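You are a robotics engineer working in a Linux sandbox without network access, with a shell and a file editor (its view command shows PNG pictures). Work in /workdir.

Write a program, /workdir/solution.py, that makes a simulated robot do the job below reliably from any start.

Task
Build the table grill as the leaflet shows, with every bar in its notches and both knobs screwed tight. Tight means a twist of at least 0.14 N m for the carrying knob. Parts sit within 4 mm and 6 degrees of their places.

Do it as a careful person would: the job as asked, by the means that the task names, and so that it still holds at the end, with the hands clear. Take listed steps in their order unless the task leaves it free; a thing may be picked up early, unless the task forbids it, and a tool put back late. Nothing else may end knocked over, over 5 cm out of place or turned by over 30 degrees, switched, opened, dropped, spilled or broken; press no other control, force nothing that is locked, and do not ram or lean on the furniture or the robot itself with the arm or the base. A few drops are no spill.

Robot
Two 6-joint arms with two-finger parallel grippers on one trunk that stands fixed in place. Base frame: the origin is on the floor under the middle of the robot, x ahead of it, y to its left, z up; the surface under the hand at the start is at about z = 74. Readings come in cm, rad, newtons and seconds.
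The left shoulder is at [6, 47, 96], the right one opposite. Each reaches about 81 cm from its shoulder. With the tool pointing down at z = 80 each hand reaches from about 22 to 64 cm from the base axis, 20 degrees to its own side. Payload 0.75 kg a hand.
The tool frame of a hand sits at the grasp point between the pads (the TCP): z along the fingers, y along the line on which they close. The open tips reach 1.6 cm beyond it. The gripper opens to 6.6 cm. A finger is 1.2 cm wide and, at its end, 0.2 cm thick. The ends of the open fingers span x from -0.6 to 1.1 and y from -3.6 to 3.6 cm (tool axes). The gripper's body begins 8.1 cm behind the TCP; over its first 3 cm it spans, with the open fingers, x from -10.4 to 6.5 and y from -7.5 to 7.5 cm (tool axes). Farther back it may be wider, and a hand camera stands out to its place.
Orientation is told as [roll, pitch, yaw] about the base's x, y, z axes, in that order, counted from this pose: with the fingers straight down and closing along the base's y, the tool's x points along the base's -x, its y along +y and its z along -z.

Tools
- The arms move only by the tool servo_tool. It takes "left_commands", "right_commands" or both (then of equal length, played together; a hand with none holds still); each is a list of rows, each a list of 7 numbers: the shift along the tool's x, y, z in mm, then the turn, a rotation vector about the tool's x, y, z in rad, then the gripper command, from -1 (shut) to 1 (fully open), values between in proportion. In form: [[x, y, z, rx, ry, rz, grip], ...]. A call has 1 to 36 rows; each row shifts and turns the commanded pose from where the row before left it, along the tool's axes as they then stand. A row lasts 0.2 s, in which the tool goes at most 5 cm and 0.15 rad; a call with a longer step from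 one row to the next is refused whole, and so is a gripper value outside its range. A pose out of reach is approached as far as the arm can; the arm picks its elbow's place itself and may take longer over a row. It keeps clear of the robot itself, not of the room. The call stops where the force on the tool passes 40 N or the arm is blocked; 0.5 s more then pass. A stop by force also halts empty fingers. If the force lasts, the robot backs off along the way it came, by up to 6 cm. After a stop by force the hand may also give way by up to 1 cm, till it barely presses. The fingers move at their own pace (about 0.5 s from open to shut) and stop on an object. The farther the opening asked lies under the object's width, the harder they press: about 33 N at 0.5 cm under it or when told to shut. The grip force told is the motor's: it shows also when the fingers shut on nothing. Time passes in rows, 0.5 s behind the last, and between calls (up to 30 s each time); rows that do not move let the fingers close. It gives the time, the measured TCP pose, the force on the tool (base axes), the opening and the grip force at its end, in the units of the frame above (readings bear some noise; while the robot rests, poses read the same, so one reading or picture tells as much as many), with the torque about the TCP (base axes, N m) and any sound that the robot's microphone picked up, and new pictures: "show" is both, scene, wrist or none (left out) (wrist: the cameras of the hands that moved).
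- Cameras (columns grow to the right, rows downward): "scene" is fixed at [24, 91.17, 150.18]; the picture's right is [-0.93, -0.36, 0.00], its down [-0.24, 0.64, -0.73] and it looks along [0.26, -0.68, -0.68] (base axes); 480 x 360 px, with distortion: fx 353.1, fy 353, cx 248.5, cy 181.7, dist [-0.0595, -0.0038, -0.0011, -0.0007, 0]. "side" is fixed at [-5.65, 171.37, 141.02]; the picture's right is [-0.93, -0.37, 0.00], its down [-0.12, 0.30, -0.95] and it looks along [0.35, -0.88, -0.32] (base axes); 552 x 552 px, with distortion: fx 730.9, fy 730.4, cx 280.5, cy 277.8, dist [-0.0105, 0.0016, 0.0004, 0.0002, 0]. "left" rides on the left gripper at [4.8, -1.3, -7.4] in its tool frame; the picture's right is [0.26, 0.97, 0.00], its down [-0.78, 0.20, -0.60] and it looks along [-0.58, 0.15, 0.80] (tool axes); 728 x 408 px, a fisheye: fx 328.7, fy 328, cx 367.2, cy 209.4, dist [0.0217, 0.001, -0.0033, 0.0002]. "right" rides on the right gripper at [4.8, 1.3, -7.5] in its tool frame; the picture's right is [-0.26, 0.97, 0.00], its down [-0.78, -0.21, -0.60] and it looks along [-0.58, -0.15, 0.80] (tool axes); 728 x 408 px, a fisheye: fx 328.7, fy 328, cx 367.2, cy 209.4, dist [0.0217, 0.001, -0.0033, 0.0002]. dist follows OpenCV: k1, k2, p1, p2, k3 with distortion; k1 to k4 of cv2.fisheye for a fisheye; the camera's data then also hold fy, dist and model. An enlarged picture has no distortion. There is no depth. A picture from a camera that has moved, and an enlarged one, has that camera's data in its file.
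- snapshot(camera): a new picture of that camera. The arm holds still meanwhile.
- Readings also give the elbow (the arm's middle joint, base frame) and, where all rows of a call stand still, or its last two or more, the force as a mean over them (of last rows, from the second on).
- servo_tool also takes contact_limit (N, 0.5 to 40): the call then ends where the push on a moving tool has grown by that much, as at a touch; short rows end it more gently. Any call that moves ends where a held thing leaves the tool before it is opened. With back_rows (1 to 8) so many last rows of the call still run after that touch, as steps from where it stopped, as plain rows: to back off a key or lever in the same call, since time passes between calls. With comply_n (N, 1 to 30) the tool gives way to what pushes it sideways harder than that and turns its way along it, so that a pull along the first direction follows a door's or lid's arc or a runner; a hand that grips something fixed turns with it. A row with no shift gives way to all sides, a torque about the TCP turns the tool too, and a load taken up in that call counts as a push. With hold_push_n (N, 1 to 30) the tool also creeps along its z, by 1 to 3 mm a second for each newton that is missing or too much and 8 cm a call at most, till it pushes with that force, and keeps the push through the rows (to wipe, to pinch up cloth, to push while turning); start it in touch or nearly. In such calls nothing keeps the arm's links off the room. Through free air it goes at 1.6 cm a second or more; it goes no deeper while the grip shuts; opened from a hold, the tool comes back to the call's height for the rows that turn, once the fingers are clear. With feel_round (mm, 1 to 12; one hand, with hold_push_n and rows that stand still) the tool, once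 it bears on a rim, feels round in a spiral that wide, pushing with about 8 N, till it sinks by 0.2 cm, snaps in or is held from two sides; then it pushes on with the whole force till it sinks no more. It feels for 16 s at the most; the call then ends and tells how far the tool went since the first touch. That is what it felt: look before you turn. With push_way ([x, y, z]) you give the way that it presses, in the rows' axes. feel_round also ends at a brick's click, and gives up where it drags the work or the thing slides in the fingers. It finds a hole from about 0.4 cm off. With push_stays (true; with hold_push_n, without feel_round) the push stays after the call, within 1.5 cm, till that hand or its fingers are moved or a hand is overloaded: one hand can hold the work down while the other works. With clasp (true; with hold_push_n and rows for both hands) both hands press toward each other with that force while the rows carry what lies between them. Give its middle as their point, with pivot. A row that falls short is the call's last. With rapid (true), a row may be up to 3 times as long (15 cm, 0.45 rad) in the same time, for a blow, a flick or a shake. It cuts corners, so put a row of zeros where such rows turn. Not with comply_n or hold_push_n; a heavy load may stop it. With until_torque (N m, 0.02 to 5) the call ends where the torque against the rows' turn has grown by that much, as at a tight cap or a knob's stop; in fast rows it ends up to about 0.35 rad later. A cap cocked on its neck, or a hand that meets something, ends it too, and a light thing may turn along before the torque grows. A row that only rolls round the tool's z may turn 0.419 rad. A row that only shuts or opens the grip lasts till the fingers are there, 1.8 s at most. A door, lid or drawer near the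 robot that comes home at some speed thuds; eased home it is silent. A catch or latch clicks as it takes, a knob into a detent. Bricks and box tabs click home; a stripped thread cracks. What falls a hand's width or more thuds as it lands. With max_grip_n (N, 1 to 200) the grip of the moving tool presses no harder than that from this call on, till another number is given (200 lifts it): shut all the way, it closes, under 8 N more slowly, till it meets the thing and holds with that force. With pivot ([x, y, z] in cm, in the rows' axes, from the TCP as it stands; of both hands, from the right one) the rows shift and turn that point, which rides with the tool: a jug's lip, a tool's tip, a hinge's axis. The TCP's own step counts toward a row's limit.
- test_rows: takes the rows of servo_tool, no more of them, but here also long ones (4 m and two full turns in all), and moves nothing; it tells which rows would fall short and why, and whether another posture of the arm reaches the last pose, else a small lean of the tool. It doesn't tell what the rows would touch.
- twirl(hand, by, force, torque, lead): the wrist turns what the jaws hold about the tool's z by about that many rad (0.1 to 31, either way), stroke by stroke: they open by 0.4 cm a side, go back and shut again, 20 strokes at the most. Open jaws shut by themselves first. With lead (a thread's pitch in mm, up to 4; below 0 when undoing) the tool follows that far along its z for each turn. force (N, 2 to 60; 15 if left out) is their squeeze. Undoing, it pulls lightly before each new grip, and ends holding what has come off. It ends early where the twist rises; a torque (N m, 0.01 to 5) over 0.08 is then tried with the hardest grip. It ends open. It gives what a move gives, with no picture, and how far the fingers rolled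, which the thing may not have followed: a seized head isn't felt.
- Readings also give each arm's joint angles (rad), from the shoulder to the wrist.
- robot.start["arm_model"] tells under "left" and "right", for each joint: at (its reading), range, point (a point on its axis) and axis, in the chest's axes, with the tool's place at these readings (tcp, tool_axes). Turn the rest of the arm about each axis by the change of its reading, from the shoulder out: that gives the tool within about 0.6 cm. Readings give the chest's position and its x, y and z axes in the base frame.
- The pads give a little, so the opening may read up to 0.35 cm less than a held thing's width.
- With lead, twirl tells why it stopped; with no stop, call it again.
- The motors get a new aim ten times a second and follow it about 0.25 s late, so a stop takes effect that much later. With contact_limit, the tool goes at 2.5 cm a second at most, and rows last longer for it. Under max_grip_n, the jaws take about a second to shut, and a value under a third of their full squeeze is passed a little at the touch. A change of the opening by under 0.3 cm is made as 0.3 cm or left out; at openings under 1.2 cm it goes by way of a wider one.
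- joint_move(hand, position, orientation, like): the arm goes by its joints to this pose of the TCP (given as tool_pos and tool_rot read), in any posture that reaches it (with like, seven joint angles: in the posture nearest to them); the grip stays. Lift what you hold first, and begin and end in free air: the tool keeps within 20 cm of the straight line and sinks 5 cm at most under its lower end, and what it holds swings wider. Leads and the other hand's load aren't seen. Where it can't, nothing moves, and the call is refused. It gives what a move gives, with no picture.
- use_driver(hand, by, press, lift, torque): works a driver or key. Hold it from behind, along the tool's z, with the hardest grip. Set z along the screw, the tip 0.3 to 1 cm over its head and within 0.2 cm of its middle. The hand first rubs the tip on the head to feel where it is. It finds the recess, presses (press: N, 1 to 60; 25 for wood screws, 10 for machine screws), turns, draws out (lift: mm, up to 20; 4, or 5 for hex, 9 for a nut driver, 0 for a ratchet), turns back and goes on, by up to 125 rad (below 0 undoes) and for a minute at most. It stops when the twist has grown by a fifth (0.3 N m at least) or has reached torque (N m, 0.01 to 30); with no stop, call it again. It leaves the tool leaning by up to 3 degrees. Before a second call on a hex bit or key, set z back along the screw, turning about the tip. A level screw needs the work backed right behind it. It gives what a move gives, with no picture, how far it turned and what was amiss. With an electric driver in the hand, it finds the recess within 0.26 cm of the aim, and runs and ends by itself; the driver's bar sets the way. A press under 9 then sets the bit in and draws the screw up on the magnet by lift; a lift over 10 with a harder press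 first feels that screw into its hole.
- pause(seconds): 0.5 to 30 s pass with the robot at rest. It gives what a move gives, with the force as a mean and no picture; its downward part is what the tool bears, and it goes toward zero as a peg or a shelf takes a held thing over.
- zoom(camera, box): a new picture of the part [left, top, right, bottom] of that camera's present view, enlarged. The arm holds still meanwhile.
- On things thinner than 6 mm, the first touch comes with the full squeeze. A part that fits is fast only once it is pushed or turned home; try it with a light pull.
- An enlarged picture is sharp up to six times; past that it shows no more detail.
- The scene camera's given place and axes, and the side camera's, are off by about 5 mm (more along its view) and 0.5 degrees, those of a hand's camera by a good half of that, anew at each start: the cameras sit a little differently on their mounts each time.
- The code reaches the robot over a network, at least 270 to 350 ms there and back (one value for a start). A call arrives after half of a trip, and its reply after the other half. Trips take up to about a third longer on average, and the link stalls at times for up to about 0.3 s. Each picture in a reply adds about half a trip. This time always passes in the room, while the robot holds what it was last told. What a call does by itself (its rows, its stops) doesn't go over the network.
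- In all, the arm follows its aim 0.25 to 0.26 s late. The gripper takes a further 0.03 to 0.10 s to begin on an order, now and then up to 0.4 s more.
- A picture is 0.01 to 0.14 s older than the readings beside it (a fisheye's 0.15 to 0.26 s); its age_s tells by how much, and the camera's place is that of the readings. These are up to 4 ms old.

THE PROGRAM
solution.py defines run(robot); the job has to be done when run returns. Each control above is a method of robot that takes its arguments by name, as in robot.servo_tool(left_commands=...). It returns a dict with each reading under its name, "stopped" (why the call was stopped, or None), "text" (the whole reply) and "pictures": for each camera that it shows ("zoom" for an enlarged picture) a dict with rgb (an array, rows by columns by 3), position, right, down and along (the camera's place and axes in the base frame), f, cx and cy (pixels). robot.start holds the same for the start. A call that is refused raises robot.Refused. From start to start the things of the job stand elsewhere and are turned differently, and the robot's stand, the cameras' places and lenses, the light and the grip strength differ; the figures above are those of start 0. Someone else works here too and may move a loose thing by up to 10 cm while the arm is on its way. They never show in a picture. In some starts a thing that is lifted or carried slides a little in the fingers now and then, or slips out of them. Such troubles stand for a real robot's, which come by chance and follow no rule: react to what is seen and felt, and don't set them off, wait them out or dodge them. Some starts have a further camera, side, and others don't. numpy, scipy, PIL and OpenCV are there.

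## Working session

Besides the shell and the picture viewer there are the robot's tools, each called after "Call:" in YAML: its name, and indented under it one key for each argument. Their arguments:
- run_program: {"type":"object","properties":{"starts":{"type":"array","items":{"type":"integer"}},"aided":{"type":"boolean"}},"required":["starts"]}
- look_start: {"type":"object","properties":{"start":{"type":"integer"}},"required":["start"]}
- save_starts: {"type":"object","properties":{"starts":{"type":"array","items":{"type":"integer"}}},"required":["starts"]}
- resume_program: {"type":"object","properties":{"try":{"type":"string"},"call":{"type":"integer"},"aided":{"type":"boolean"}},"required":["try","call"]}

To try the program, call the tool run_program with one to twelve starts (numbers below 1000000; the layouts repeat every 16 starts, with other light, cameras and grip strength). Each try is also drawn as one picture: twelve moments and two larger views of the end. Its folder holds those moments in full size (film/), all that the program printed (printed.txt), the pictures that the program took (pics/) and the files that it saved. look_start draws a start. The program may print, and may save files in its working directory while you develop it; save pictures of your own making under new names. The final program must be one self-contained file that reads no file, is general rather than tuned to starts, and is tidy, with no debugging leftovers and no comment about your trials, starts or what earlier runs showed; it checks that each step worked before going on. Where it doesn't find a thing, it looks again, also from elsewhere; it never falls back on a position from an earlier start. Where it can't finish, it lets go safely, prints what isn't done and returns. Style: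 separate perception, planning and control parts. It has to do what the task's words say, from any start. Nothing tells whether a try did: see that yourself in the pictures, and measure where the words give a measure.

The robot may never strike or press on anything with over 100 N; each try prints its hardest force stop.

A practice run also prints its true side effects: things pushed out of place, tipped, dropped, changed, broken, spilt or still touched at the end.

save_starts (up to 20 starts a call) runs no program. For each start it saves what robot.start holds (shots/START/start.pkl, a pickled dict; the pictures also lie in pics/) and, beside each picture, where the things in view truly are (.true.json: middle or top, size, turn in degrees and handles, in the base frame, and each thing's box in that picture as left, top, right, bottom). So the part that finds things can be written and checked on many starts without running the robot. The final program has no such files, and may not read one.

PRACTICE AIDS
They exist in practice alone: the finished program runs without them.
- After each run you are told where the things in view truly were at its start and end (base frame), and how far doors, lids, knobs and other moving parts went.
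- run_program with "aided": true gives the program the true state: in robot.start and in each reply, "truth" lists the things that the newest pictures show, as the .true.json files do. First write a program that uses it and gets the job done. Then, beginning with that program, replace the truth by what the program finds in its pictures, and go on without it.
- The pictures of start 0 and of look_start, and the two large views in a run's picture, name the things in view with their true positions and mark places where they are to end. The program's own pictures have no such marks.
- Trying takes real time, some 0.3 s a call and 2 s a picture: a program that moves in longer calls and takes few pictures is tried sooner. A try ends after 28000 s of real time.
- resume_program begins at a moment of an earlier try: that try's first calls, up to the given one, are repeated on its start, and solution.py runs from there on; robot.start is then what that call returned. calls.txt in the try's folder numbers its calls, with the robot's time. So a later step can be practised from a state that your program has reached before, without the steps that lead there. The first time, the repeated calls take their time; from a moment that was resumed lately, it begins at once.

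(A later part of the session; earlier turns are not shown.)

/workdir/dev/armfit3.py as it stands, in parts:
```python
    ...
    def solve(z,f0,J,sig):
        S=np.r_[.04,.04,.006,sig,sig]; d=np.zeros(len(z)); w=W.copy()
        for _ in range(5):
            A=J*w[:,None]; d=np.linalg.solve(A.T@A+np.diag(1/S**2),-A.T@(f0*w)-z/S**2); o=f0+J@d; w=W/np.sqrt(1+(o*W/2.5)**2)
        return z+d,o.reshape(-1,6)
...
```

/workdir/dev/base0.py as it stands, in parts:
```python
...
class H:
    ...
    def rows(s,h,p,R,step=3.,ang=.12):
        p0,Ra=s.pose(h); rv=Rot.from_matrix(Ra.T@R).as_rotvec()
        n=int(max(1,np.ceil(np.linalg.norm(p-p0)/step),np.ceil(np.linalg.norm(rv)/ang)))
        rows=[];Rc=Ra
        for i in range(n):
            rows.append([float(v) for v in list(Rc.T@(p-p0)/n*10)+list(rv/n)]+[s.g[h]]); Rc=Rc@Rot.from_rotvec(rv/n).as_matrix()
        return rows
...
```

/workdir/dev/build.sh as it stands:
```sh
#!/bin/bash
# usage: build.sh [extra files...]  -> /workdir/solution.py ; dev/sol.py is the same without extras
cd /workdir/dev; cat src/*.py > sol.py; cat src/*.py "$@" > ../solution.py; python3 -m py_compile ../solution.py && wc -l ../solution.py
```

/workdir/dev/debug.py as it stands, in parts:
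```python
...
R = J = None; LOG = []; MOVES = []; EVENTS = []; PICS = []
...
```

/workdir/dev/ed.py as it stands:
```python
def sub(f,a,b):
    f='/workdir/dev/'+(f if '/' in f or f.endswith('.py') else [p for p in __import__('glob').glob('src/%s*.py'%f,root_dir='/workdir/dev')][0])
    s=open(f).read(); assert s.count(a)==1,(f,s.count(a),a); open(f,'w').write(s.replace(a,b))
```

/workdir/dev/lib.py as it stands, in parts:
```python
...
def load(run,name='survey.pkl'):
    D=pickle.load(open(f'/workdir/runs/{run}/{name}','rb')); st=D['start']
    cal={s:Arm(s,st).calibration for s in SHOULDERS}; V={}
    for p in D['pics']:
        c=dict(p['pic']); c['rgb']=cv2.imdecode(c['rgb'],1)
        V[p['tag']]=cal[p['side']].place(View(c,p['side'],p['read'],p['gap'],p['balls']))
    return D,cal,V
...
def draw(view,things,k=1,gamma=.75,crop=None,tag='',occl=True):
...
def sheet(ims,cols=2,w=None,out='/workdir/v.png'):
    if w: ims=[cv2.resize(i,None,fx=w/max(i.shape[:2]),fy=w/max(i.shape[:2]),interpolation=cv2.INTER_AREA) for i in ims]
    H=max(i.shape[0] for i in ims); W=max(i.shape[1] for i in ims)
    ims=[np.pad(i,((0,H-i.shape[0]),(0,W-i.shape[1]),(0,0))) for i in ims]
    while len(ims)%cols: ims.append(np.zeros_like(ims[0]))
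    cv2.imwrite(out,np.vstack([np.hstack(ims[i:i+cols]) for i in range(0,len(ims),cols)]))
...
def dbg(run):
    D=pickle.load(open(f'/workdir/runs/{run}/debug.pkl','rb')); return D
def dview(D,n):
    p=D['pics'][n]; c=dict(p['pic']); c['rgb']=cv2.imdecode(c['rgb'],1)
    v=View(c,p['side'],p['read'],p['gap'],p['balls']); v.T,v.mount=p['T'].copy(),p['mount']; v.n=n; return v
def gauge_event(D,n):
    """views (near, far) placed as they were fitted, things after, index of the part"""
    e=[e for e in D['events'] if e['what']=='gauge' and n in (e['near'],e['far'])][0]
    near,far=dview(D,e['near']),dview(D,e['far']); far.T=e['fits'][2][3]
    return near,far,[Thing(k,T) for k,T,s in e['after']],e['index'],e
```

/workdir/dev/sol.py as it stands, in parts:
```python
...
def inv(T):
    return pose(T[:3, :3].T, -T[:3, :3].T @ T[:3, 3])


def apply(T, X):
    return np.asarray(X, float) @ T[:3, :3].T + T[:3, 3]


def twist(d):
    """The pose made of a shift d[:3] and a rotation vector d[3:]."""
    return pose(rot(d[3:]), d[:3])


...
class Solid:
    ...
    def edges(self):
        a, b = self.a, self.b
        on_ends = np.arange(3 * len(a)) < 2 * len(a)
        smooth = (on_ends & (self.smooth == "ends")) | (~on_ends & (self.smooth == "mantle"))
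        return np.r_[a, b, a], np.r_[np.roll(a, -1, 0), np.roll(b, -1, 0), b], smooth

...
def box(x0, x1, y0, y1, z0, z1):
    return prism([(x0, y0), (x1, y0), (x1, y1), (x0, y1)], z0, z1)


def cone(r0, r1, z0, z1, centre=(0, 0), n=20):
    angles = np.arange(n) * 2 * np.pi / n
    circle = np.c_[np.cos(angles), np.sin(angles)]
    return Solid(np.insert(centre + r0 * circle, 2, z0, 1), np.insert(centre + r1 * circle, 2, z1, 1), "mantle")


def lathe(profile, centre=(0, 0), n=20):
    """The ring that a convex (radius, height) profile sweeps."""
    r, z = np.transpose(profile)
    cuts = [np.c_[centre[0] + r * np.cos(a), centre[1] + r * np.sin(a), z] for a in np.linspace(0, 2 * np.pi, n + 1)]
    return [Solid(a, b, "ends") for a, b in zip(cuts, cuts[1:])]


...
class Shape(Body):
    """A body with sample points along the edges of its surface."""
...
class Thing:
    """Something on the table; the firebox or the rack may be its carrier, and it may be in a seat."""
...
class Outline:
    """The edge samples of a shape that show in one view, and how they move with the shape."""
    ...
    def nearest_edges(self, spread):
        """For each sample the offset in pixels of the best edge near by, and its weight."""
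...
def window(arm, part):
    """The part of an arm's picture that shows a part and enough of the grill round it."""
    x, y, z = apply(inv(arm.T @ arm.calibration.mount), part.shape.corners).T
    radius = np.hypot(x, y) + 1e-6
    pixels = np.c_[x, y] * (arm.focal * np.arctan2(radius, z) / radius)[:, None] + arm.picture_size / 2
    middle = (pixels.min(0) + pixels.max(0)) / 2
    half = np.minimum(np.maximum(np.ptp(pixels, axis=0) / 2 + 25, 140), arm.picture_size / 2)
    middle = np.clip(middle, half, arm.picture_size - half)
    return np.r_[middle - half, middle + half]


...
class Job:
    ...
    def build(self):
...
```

View /workdir/v.png

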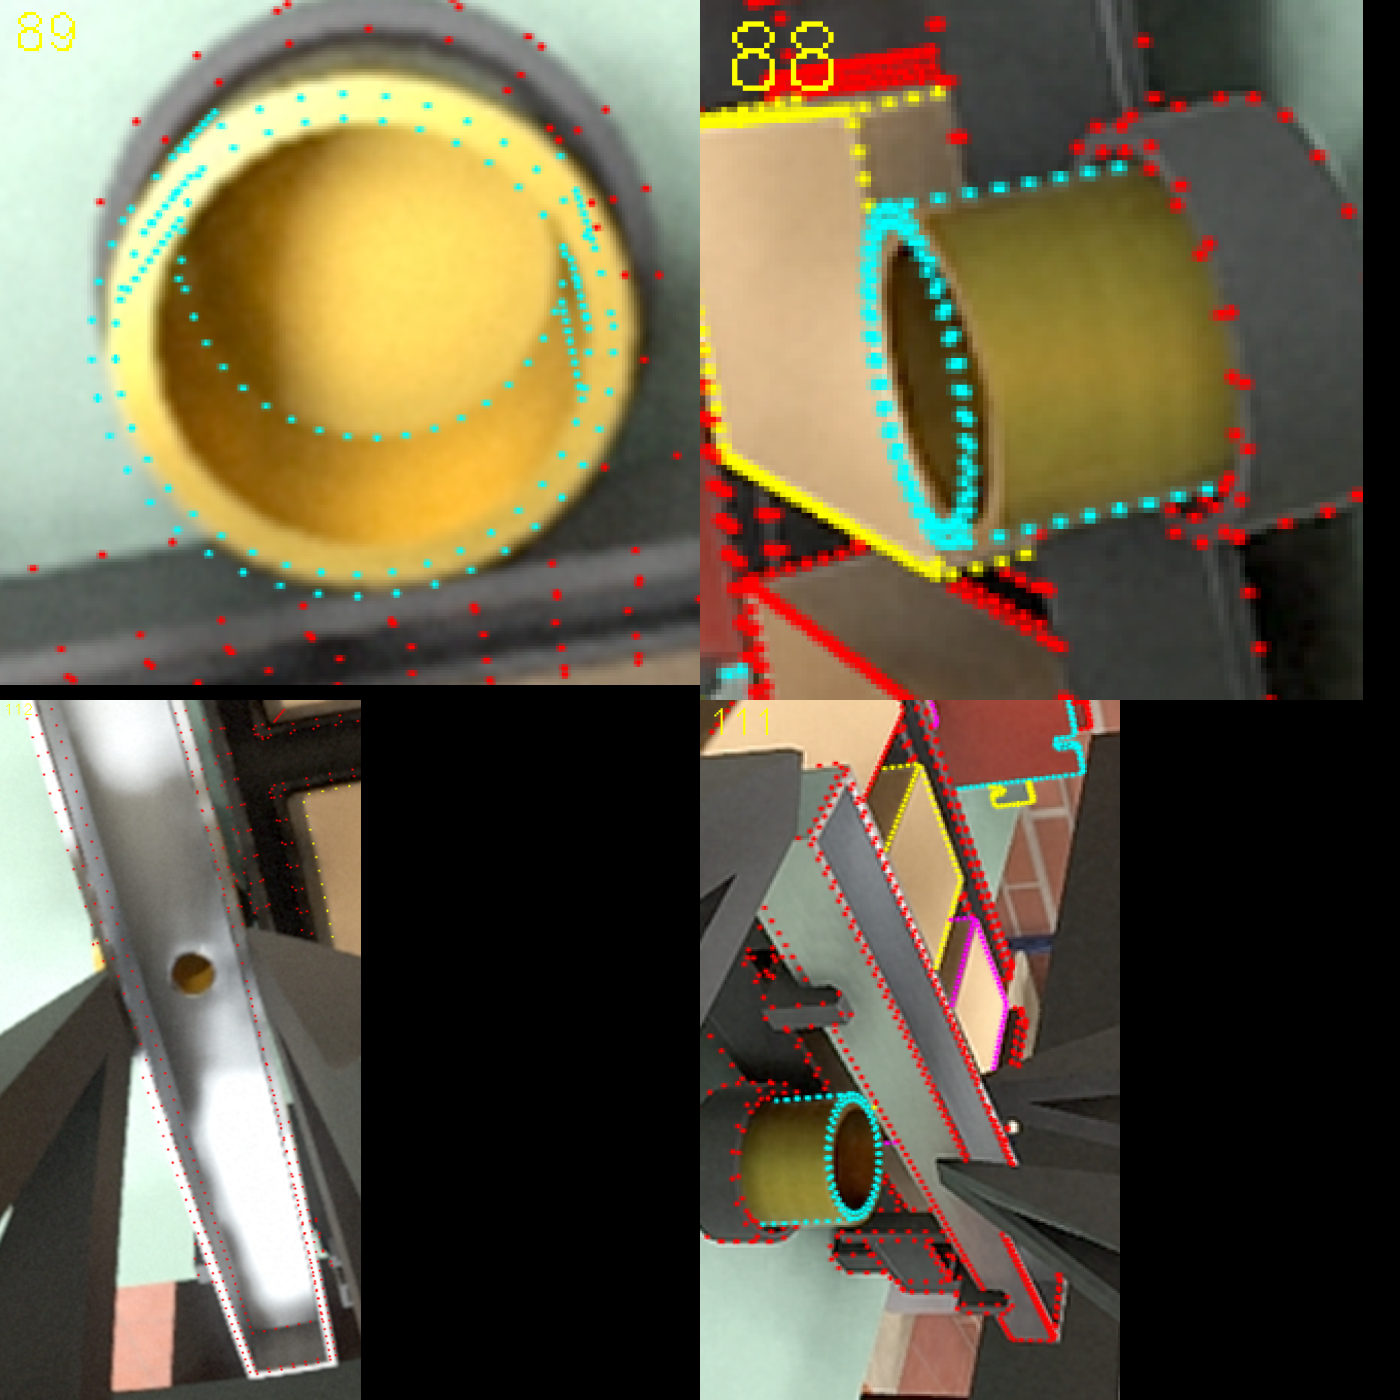

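```bash
cd /workdir/dev; python3 - <<'E'
import pickle
L=pickle.load(open('layouts.pkl','rb'))
seen=set()
for t in L[10]:
    if t['name'] not in seen: seen.add(t['name']); print(t)
E
cat pfit.py | head -50; cat ../runs/015_start26/printed.txt | tail -5
```

```text
{'name': 'grill firebox', 'centre': [47.5, -2.8, 78.1], 'size': [25.2, 19.8, 8.2], 'yaw': -177.0, 'tilt': 0, 'foot_top_z': [74.0, 82.2], 'box': [194, 252, 311, 317]}
{'name': 'fire brick', 'centre': [34.9, 27.8, 75.3], 'size': [5.2, 11.0, 2.6], 'yaw': -87.0, 'tilt': 0, 'foot_top_z': [74.0, 76.6], 'box': [112, 253, 160, 279]}
{'name': 'end frame', 'centre': [39.3, -25.4, 80.4], 'size': [13.0, 1.4, 10.8], 'yaw': 2.0, 'tilt': 0, 'foot_top_z': [75.0, 85.8], 'box': [275, 297, 320, 357]}
{'name': 'notched bearer', 'centre': [39.6, -34.0, 76.2], 'size': [26.2, 0.4, 2.4], 'yaw': 2.0, 'tilt': 0, 'foot_top_z': [75.0, 77.4], 'box': [288, 322, 372, 397]}
{'name': 'grill bar', 'centre': [52.6, 40.8, 75.0], 'size': [1.8, 15.0, 1.9], 'yaw': -116.0, 'tilt': 0, 'foot_top_z': [74.0, 75.9], 'box': [139, 228, 191, 241]}
{'name': 'grease cup', 'centre': [30.1, -8.0, 75.6], 'size': [3.2, 3.2, 3.2], 'yaw': -102.0, 'tilt': 0, 'foot_top_z': [74.0, 77.2], 'box': [199, 316, 215, 337]}
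{'name': 'grease gutter', 'centre': [43.6, -53.3, 74.8], 'size': [20.0, 2.2, 1.7], 'yaw': 38.0, 'tilt': 0, 'foot_top_z': [74.0, 75.7], 'box': [420, 360, 455, 450]}
from geo import *
import pickle
def loadv(f):
    d=pickle.load(open(f,'rb')); v=View(d['pic']); v.meta=d; v.name=f.split('/')[-1][:-4]; v.cam=d['cam']; return v
def setup(view,shape,T,mask=None):
    i=shape.visible(inv(T)[:3,3]); Xc=apply(T,shape.X[i]); uv=view.project(Xc)
    ok=view.inside(uv)&(Xc[:,2]>1)
    i,Xc,uv=i[ok],Xc[ok],uv[ok]
    if getattr(view,'mask',None) is not None:
        ok=view.mask[uv[:,1].astype(int),uv[:,0].astype(int)]==0; i,Xc,uv=i[ok],Xc[ok],uv[ok]
    t=view.project(Xc+.01*shape.D[i]@T[:3,:3].T)-uv; L=np.linalg.norm(t,axis=1)*100*shape.len[i]; t=unit(t); n=np.c_[t[:,1],-t[:,0]]
    G=np.stack([((view.project(Xc+.01*T[:3,k])-uv)*n).sum(1)*100 for k in range(3)],1)
    J=np.c_[G,np.cross(shape.X[i],G)]
    return i,uv,n,G,J,L
def coarse(view,shape,T,sig,rounds=(12,7,4,2.5,1.5),N=3000,seed=0):
    """annealed random search; sig: std of twist in object frame"""
    rng=np.random.default_rng(seed); C=np.diag(np.array(sig,float)**2)
    for b in rounds:
        i,uv,n,G,J,L=setup(view,shape,T)
        if len(i)>500: k=rng.choice(len(i),500,replace=False); uv,n,J=uv[k],n[k],J[k]
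        K=int(min(80,3*np.sqrt(np.einsum('ij,jk,ik->i',J,C,J).mean())+4*b)); P=view.profile(uv,n,K,3); P=P/(P+1.5)
        P=cv2.GaussianBlur(P,(0,1),b/2); P-=cv2.GaussianBlur(P,(0,1),b*3)*.7
        m=np.zeros(6); Cc=C.copy()
        for it in range(4):
            d=rng.multivariate_normal(m,Cc,N); k=np.clip(np.rint(d@J.T).astype(int)+K,0,2*K)
            sc=P[np.arange(len(J)),k].mean(1); top=d[np.argsort(-sc)[:N//40]]; m=top.mean(0); Cc=np.cov(top.T)*1.5+C*1e-4
        T=T@twist(m); C=C*.35
    return T
def refine(view,shape,T,sigs=(3,2,1.5,1.2,1.2)):
    for sg in sigs:
        i,uv,n,G,J,L=setup(view,shape,T); r,st=peaks(view.profile(uv,n,int(3*sg)+2,np.clip(L/2,1,5)),sg,view.noise)
        d=np.zeros(6)
        for _ in range(4):
            w=st/(1+((r-J@d)/(.5*sg))**2)**2; d=np.linalg.solve(J.T@(J*w[:,None])+np.diag([.3]*3+[300]*3),J.T@(w*r))
        T=T@twist(d)
    return T,np.mean((np.abs(r)<1)&(st>0))
def bundle(build,P,free,obs,sigs,step=.5,prior=.3,verbose=True):
    """obs: list of [view,T]; T changed in place"""
    P=dict(P); P0=dict(P)
    for sg in sigs:
        S=Shape(build(P),step)
        def pts(P):
            E=[q.edges() for q in build(P)]; A=np.concatenate([e[0] for e in E]); B=np.concatenate([e[1] for e in E]); return A[S.e]+S.t[:,None]*(B-A)[S.e]
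        dX=np.stack([(pts({**P,k:P[k]+.001})-S.X)*1000 for k in free],2)
        rows=[];R=[];W=[];nf=len(free); n=nf+6*len(obs)
        for j,(v,T) in enumerate(obs):
            i,uv,nn,G,J,L=setup(v,S,T); r,st=peaks(v.profile(uv,nn,int(3*sg)+2,np.clip(L/2,1,8)),sg,v.noise)
            A=np.zeros((len(i),n)); A[:,:nf]=np.einsum('ij,ijk->ik',G,dX[i]); A[:,nf+6*j:nf+6*j+6]=J; rows.append(A); R.append(r); W.append(st)
        A=np.concatenate(rows); r=np.concatenate(R); w0=np.concatenate(W); d=np.zeros(n)
        H0=np.diag([1/prior**2]*nf+([1]*3+[1000]*3)*len(obs)); b0=np.r_[[(P0[k]-P[k])/prior**2 for k in free],np.zeros(n-nf)]
 726s #401 FAILED Trouble('the gutter does not go into its seat')
 726s #401 run:2062 build:1964 carry_out:1910 seat:1892
real 749 s
```

```bash
cd /workdir/dev; cat > mfit.py <<'E'
from lib import *
def bundle(build,P,obs,step=.3,prior=.3,spreads=(4,3,2,1.5,1.2,1,1)):
    """obs: list of [views, T, others]; one pose for each entry (changed in place)"""
    P=dict(P); P0=dict(P); keys=list(P)
    for sp in spreads:
        solids=build(P); S=Shape(solids,step)
        def ends(P):
            E=[s.edges() for s in build(P)]; return np.concatenate([e[0] for e in E]),np.concatenate([e[1] for e in E])
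        A,B=ends(P); L=np.linalg.norm(B-A,axis=1)+1e-9; U=(B-A)/L[:,None]
        def move(X):
            t=np.clip(((X[:,None]-A)*U).sum(2),0,L); d=np.linalg.norm(A+t[...,None]*U-X[:,None],axis=2); e=d.argmin(1); t=t[np.arange(len(X)),e]/L[e]
            return np.stack([((1-t)[:,None]*(a-A)[e]+t[:,None]*(b-B)[e])*1000 for a,b in (ends({**P,k:P[k]+.001}) for k in keys)],2)
        n=len(keys)+6*len(obs); rows=[];R=[];W=[]
        for j,(views,T,others) in enumerate(obs):
            for v in views:
                o=Outline(v,S,T,others)
                if len(o)<5: continue
                r,w=o.nearest_edges(sp); M=np.zeros((len(o),n)); M[:,:len(keys)]=np.einsum('ij,ijk->ik',o.jacobian[:,:3],move(o.points)); M[:,len(keys)+6*j:len(keys)+6*j+6]=o.jacobian
                rows.append(M);R.append(r);W.append(w)
        M,r,w0=map(np.concatenate,(rows,R,W)); d=np.zeros(n)
        H0=np.diag([1/prior**2]*len(keys)+([30]*3+[3000]*3)*len(obs)); b0=np.r_[[(P0[k]-P[k])/prior**2 for k in keys],np.zeros(n-len(keys))]
        for sc in (1,.7,.5,.5):
            w=w0/(1+((r-M@d)/(sc*sp))**2)**2; H=M.T@(M*w[:,None])+H0; d=np.linalg.solve(H,M.T@(w*r)+b0)
        for i,k in enumerate(keys): P[k]+=d[i]
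        for j,o in enumerate(obs): o[1]=o[1]@twist(d[len(keys)+6*j:len(keys)+6*j+6])
        print(sp,'%.2f'%np.mean((np.abs(r)<1)&(w0>0)),{k:round(float(v),3) for k,v in P.items()})
    print('sd',np.sqrt(np.diag(np.linalg.inv(H)))[:len(keys)].round(3)); return P
def observations(runs,kind,joint=False):
    obs=[]
    for run in runs:
        D=dbg(run)
        for e in D['events']:
            if e['kind']!=kind: continue
            things=[Thing(k,T) for k,T,s in e['after']]; others=[t for i,t in enumerate(things) if i!=e['index']]
            if e['what']=='gauge':
                near,far,*_=gauge_event(D,e['near'])
                if joint: obs.append([[near,far],e['best'].T,others])
                else: obs+=[[[far],e['fits'][2][2].T,others],[[near],e['fits'][3][2].T,others]]
            else: obs.append([[dview(D,e['fits'][0][0])],things[e['index']].T,others])
    return obs
def show(obs,solids,which,step=.3,w=500,cols=3):
    class T_(Thing):
        shape=Shape(solids,step)
    ims=[]
    for j in which:
        for v in obs[j][0]: ims.append(draw(v,[T_('x',obs[j][1])]+obs[j][2],3,crop=0,tag=str(v.n)))
    sheet(ims,cols,w)
E
cat > m1.py <<'E'
from mfit import *
obs=observations(['015_start26','015_start3'],'cup')
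b=lambda P:[cone(1.6,1.6,0,P['floor'],n=24)]+lathe([(P['r'],P['floor']),(1.6,P['floor']),(1.6,P['h']),(P['r'],P['h'])],n=24)
P=bundle(b,dict(floor=.3,r=1.3,h=3.2),obs); print(len(obs)); show(obs,b(P),[0,1,2,6,9,10])
E
python3 m1.py
```

```text
4 0.56 {'floor': 0.46, 'r': 1.327, 'h': 3.135}
3 0.79 {'floor': 0.431, 'r': 1.327, 'h': 3.126}
2 0.80 {'floor': 0.422, 'r': 1.326, 'h': 3.121}
1.5 0.79 {'floor': 0.417, 'r': 1.326, 'h': 3.118}
1.2 0.79 {'floor': 0.411, 'r': 1.325, 'h': 3.114}
1 0.78 {'floor': 0.408, 'r': 1.325, 'h': 3.112}
1 0.78 {'floor': 0.406, 'r': 1.325, 'h': 3.111}
sd [0.04 0.   0.02]
13
```

View /workdir/v.png

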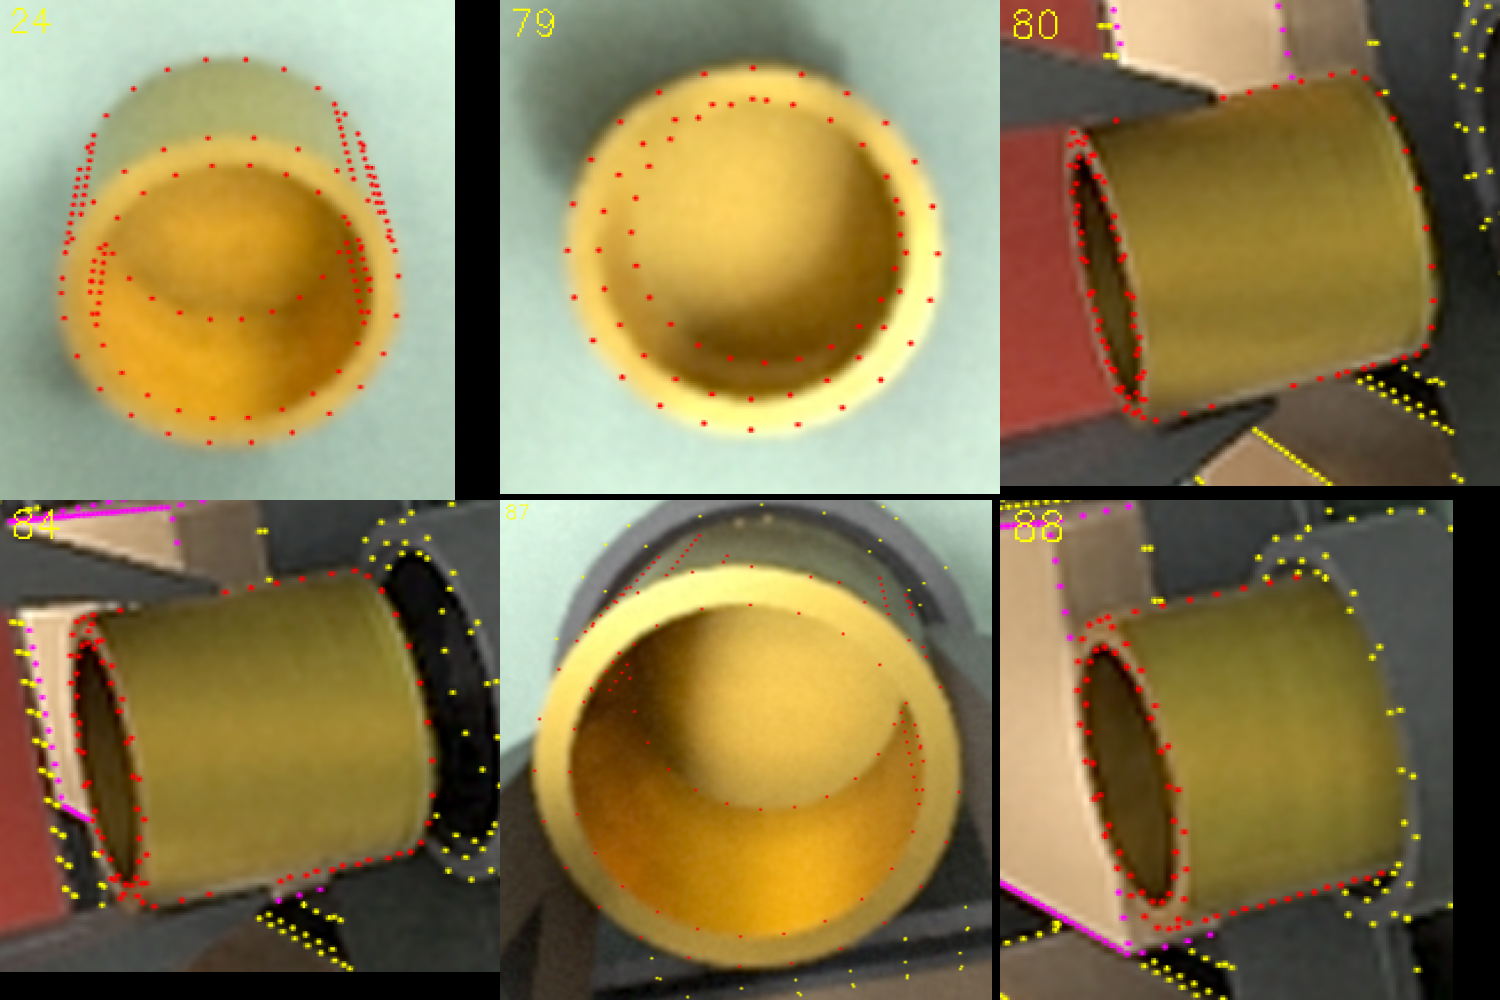

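```bash
cd /workdir/dev; python3 - <<'E'
from ed import sub
sub('20','''    return [cone(1.6, 1.6, 0, 0.2)] + lathe([(1.45, 0.2), (1.6, 0.2), (1.6, 3.2), (1.45, 3.2)])''','''    return [cone(1.48, 1.6, 0, 0.12), cone(1.6, 1.6, 0.12, 0.45)] + lathe([(1.32, 0.45), (1.6, 0.45), (1.6, 3.2), (1.32, 3.2)])''')
sub('10','''        sharp = ~self.smooth | (np.abs((rays * self.normals).sum(1)) < 0.16)
        index = np.flatnonzero(sharp & (np.abs((rays * self.directions).sum(1)) < 0.985))''','''        across = np.linalg.norm(np.cross(rays, self.directions), axis=1)
        sharp = ~self.smooth | (np.abs((rays * self.normals).sum(1)) < 0.16 * across)
        index = np.flatnonzero(sharp & (across > 0.17))''')
E
./build.sh debug.py; cat > m1.py <<'E'
from mfit import *
obs=observations(['015_start26'],'gutter',True)
def b(P):
    z,f,w,e=P['z'],P['f'],P['w'],P['e']
    return [box(-10, 10, -1.1, 1.1, z, f)]+[box(-10,10,s*w,s*1.1,f,1.7) for s in (-1,1)]+[box(s*e,s*10,-w,w,f,P['he']) for s in (-1,1)]
P=bundle(b,dict(z=.1,f=.3,w=.95,e=9.85,he=1.69),obs[:7]); print(len(obs))
D=dbg('015_start26')
ims=[cv2.resize(dview(D,n).rgb[:,:,::-1],None,fx=k,fy=k,interpolation=cv2.INTER_CUBIC) for n,k in((90,1.2),(91,1.3),(92,1.2),(111,1.3))]
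print([i.shape for i in ims]); sheet(ims,2)
E
python3 m1.py
```

```text
2066 ../solution.py
4 0.63 {'z': -0.019, 'f': 0.11, 'w': 0.937, 'e': 9.892, 'he': 1.666}
3 0.77 {'z': -0.036, 'f': 0.101, 'w': 0.936, 'e': 9.878, 'he': 1.656}
2 0.79 {'z': -0.04, 'f': 0.104, 'w': 0.936, 'e': 9.902, 'he': 1.686}
1.5 0.80 {'z': -0.04, 'f': 0.08, 'w': 0.936, 'e': 9.985, 'he': 1.697}
1.2 0.81 {'z': -0.04, 'f': 0.066, 'w': 0.936, 'e': 10.006, 'he': 1.687}
1 0.80 {'z': -0.043, 'f': 0.047, 'w': 0.937, 'e': 10.011, 'he': 1.691}
1 0.80 {'z': -0.043, 'f': 0.042, 'w': 0.937, 'e': 10.011, 'he': 1.693}
sd [0.01 0.02 0.   0.01 0.01]
12
[(490, 874, 3), (946, 946, 3), (490, 874, 3), (946, 946, 3)]
```

View /workdir/v.png

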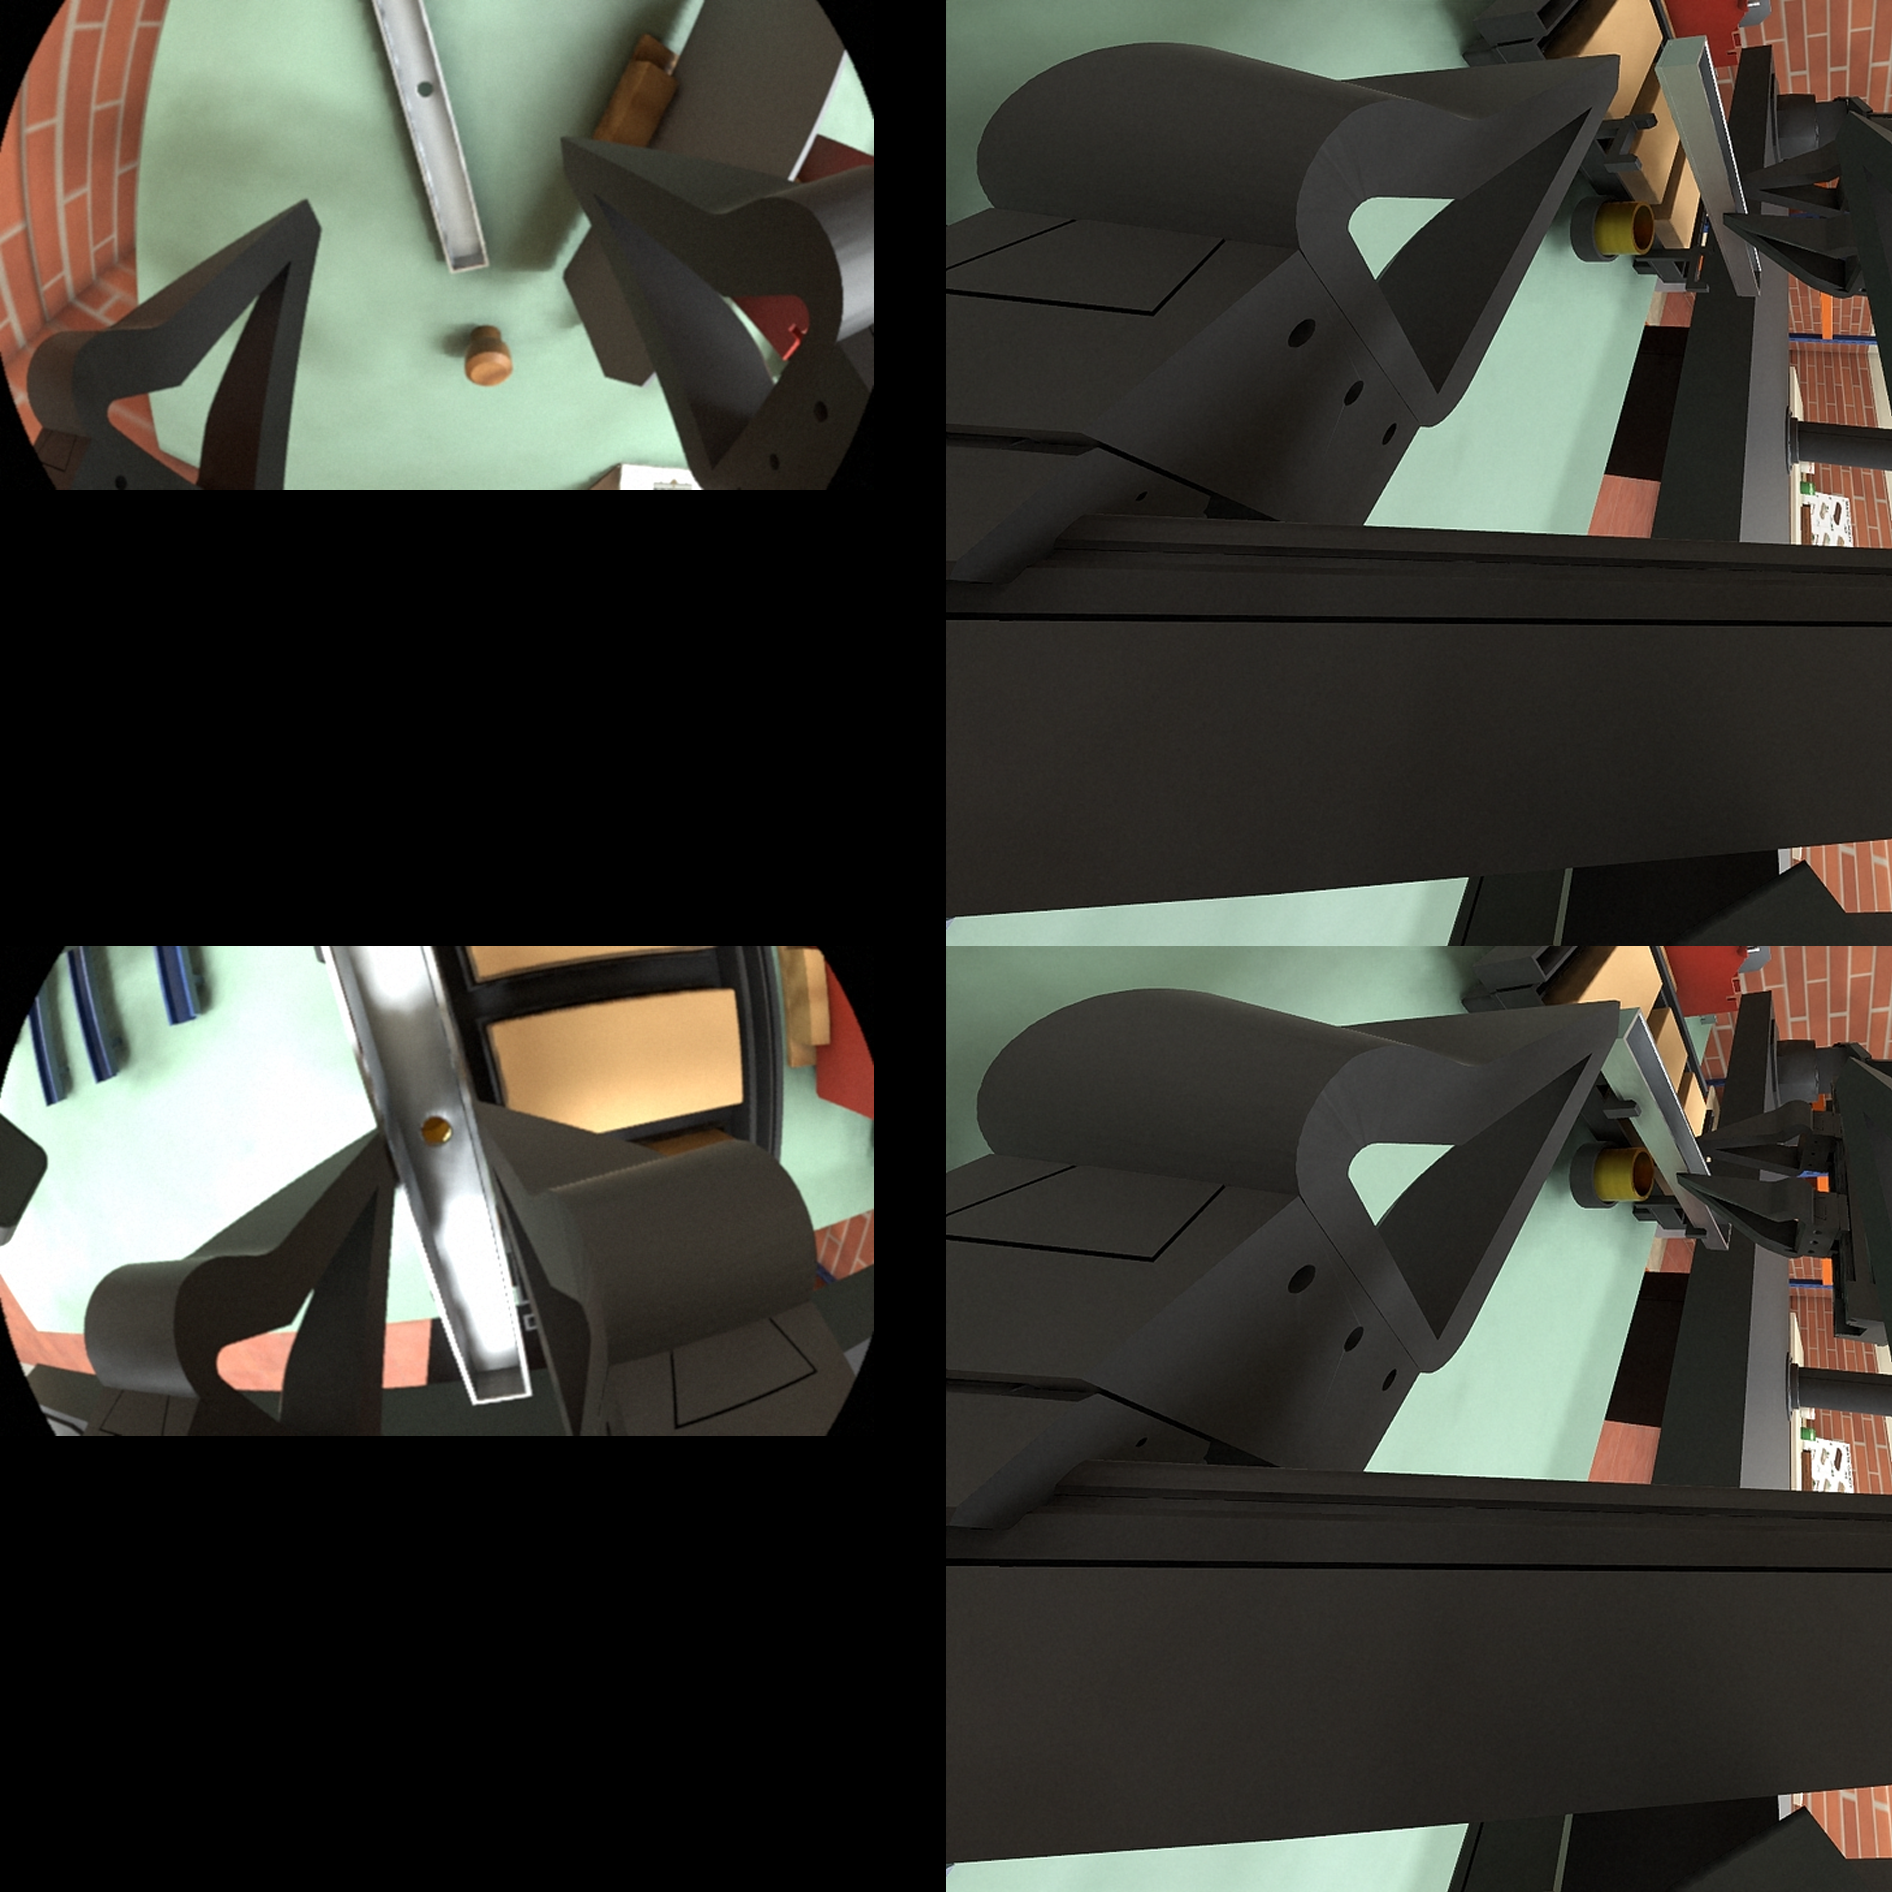

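```bash
cd /workdir/dev; python3 - <<'E'
from lib import *
D=dbg('015_start26')
for n in (29,46,59,80,91,111):
    p=D['pics'][n]; c=p['pic']; print(n,p['side'],p['call'],{k:np.round(v,1) for k,v in c.items() if k in('f','cx','cy')},cv2.imdecode(c['rgb'],1).shape)
E
grep -n zoom ../runs/015_start26/calls.txt | sed -n '1p;9p;15p;25p;30p;40p' | cut -c1-150
```

```text
29 right 136 {'f': np.float64(655.2), 'cx': np.float64(549.9), 'cy': np.float64(564.2)} (728, 728, 3)
46 right 192 {'f': np.float64(687.8), 'cx': np.float64(432.9), 'cy': np.float64(560.7)} (728, 728, 3)
59 right 238 {'f': np.float64(691.9), 'cx': np.float64(394.4), 'cy': np.float64(558.5)} (728, 728, 3)
80 left 304 {'f': np.float64(289.2), 'cx': np.float64(107.6), 'cy': np.float64(620.1)} (728, 728, 3)
91 left 344 {'f': np.float64(281.0), 'cx': np.float64(602.4), 'cy': np.float64(125.4)} (728, 728, 3)
111 left 400 {'f': np.float64(281.0), 'cx': np.float64(602.4), 'cy': np.float64(125.4)} (728, 728, 3)
136:136 316.8 s zoom
192:192 404.6 s zoom
238:238 483.9 s zoom
304:304 582.3 s zoom
344:344 652.0 s zoom
400:400 726.9 s zoom
```

```bash
cd /workdir/dev; python3 - <<'E'
from ed import sub
sub('55','apply(inv(arm.T @ arm.calibration.mount), part.shape.corners).T','apply(inv(arm.T @ arm.calibration.mount) @ part.T, part.shape.corners).T')
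E
./build.sh debug.py; cat > m1.py <<'E'
from mfit import *
obs=observations(['015_start26'],'gutter',True)
def b(P):
    f,w,e,r=P['f'],P['w'],P['e'],P['r']
    return [box(s*.6, s*10, -1.1, 1.1, 0, f) for s in(-1,1)]+[box(-10,10,s*.6,s*1.1,0,f) for s in (-1,1)]+[box(-10,10,s*w,s*1.1,f,1.7) for s in (-1,1)]+[box(s*e,s*10,-w,w,f,1.7) for s in (-1,1)]+lathe([(r,0),(.9,0),(.9,f),(r,f)],n=12)
P=bundle(b,dict(f=.15,w=.95,e=9.85,r=.4),obs,spreads=(4,3,2,1.5,1,1)); show(obs,b(P),[0,1,5],w=600)
D=dbg('015_start26'); F=[e for e in D['events'] if e['kind']=='gutter']
for o,e in zip(obs,F): print(off(e['after'][0][1],o[1]))
E
python3 m1.py
```

```text
2066 ../solution.py
4 0.65 {'f': 0.034, 'w': 0.935, 'e': 9.865, 'r': 0.389}
3 0.75 {'f': 0.05, 'w': 0.935, 'e': 9.832, 'r': 0.375}
2 0.77 {'f': 0.069, 'w': 0.938, 'e': 9.853, 'r': 0.373}
1.5 0.78 {'f': 0.073, 'w': 0.938, 'e': 9.896, 'r': 0.376}
1 0.79 {'f': 0.068, 'w': 0.939, 'e': 9.933, 'r': 0.378}
1 0.79 {'f': 0.072, 'w': 0.94, 'e': 9.976, 'r': 0.38}
sd [0.01 0.   0.01 0.  ]
[ -49.01  438.      2.22    0.9     0.04 -144.7 ]
[ -4.57 -79.71  99.    -0.14   1.27  -0.96]
[  0.13 -85.57  82.86   0.14   0.14  -0.02]
[  1.25 -84.71  83.43   0.13   0.     0.28]
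[ -3.86 -85.75  71.97  -0.53   0.05   0.18]
[  0.85 -85.58  83.86  -0.21  -0.57   0.13]
[ -1.2  -85.43  72.    -0.41  -0.02  -0.09]
[  1.36 -85.7   83.88  -0.03  -0.48  -0.14]
[  1.05 -84.5   84.26   1.47  -0.52  -0.01]
[ -0.38 -85.08  72.38   1.26   0.01   0.1 ]
[  0.63 -84.2   84.25   1.84  -0.4   -0.01]
[ -0.22 -85.09  72.59   1.35   0.12  -0.01]
```

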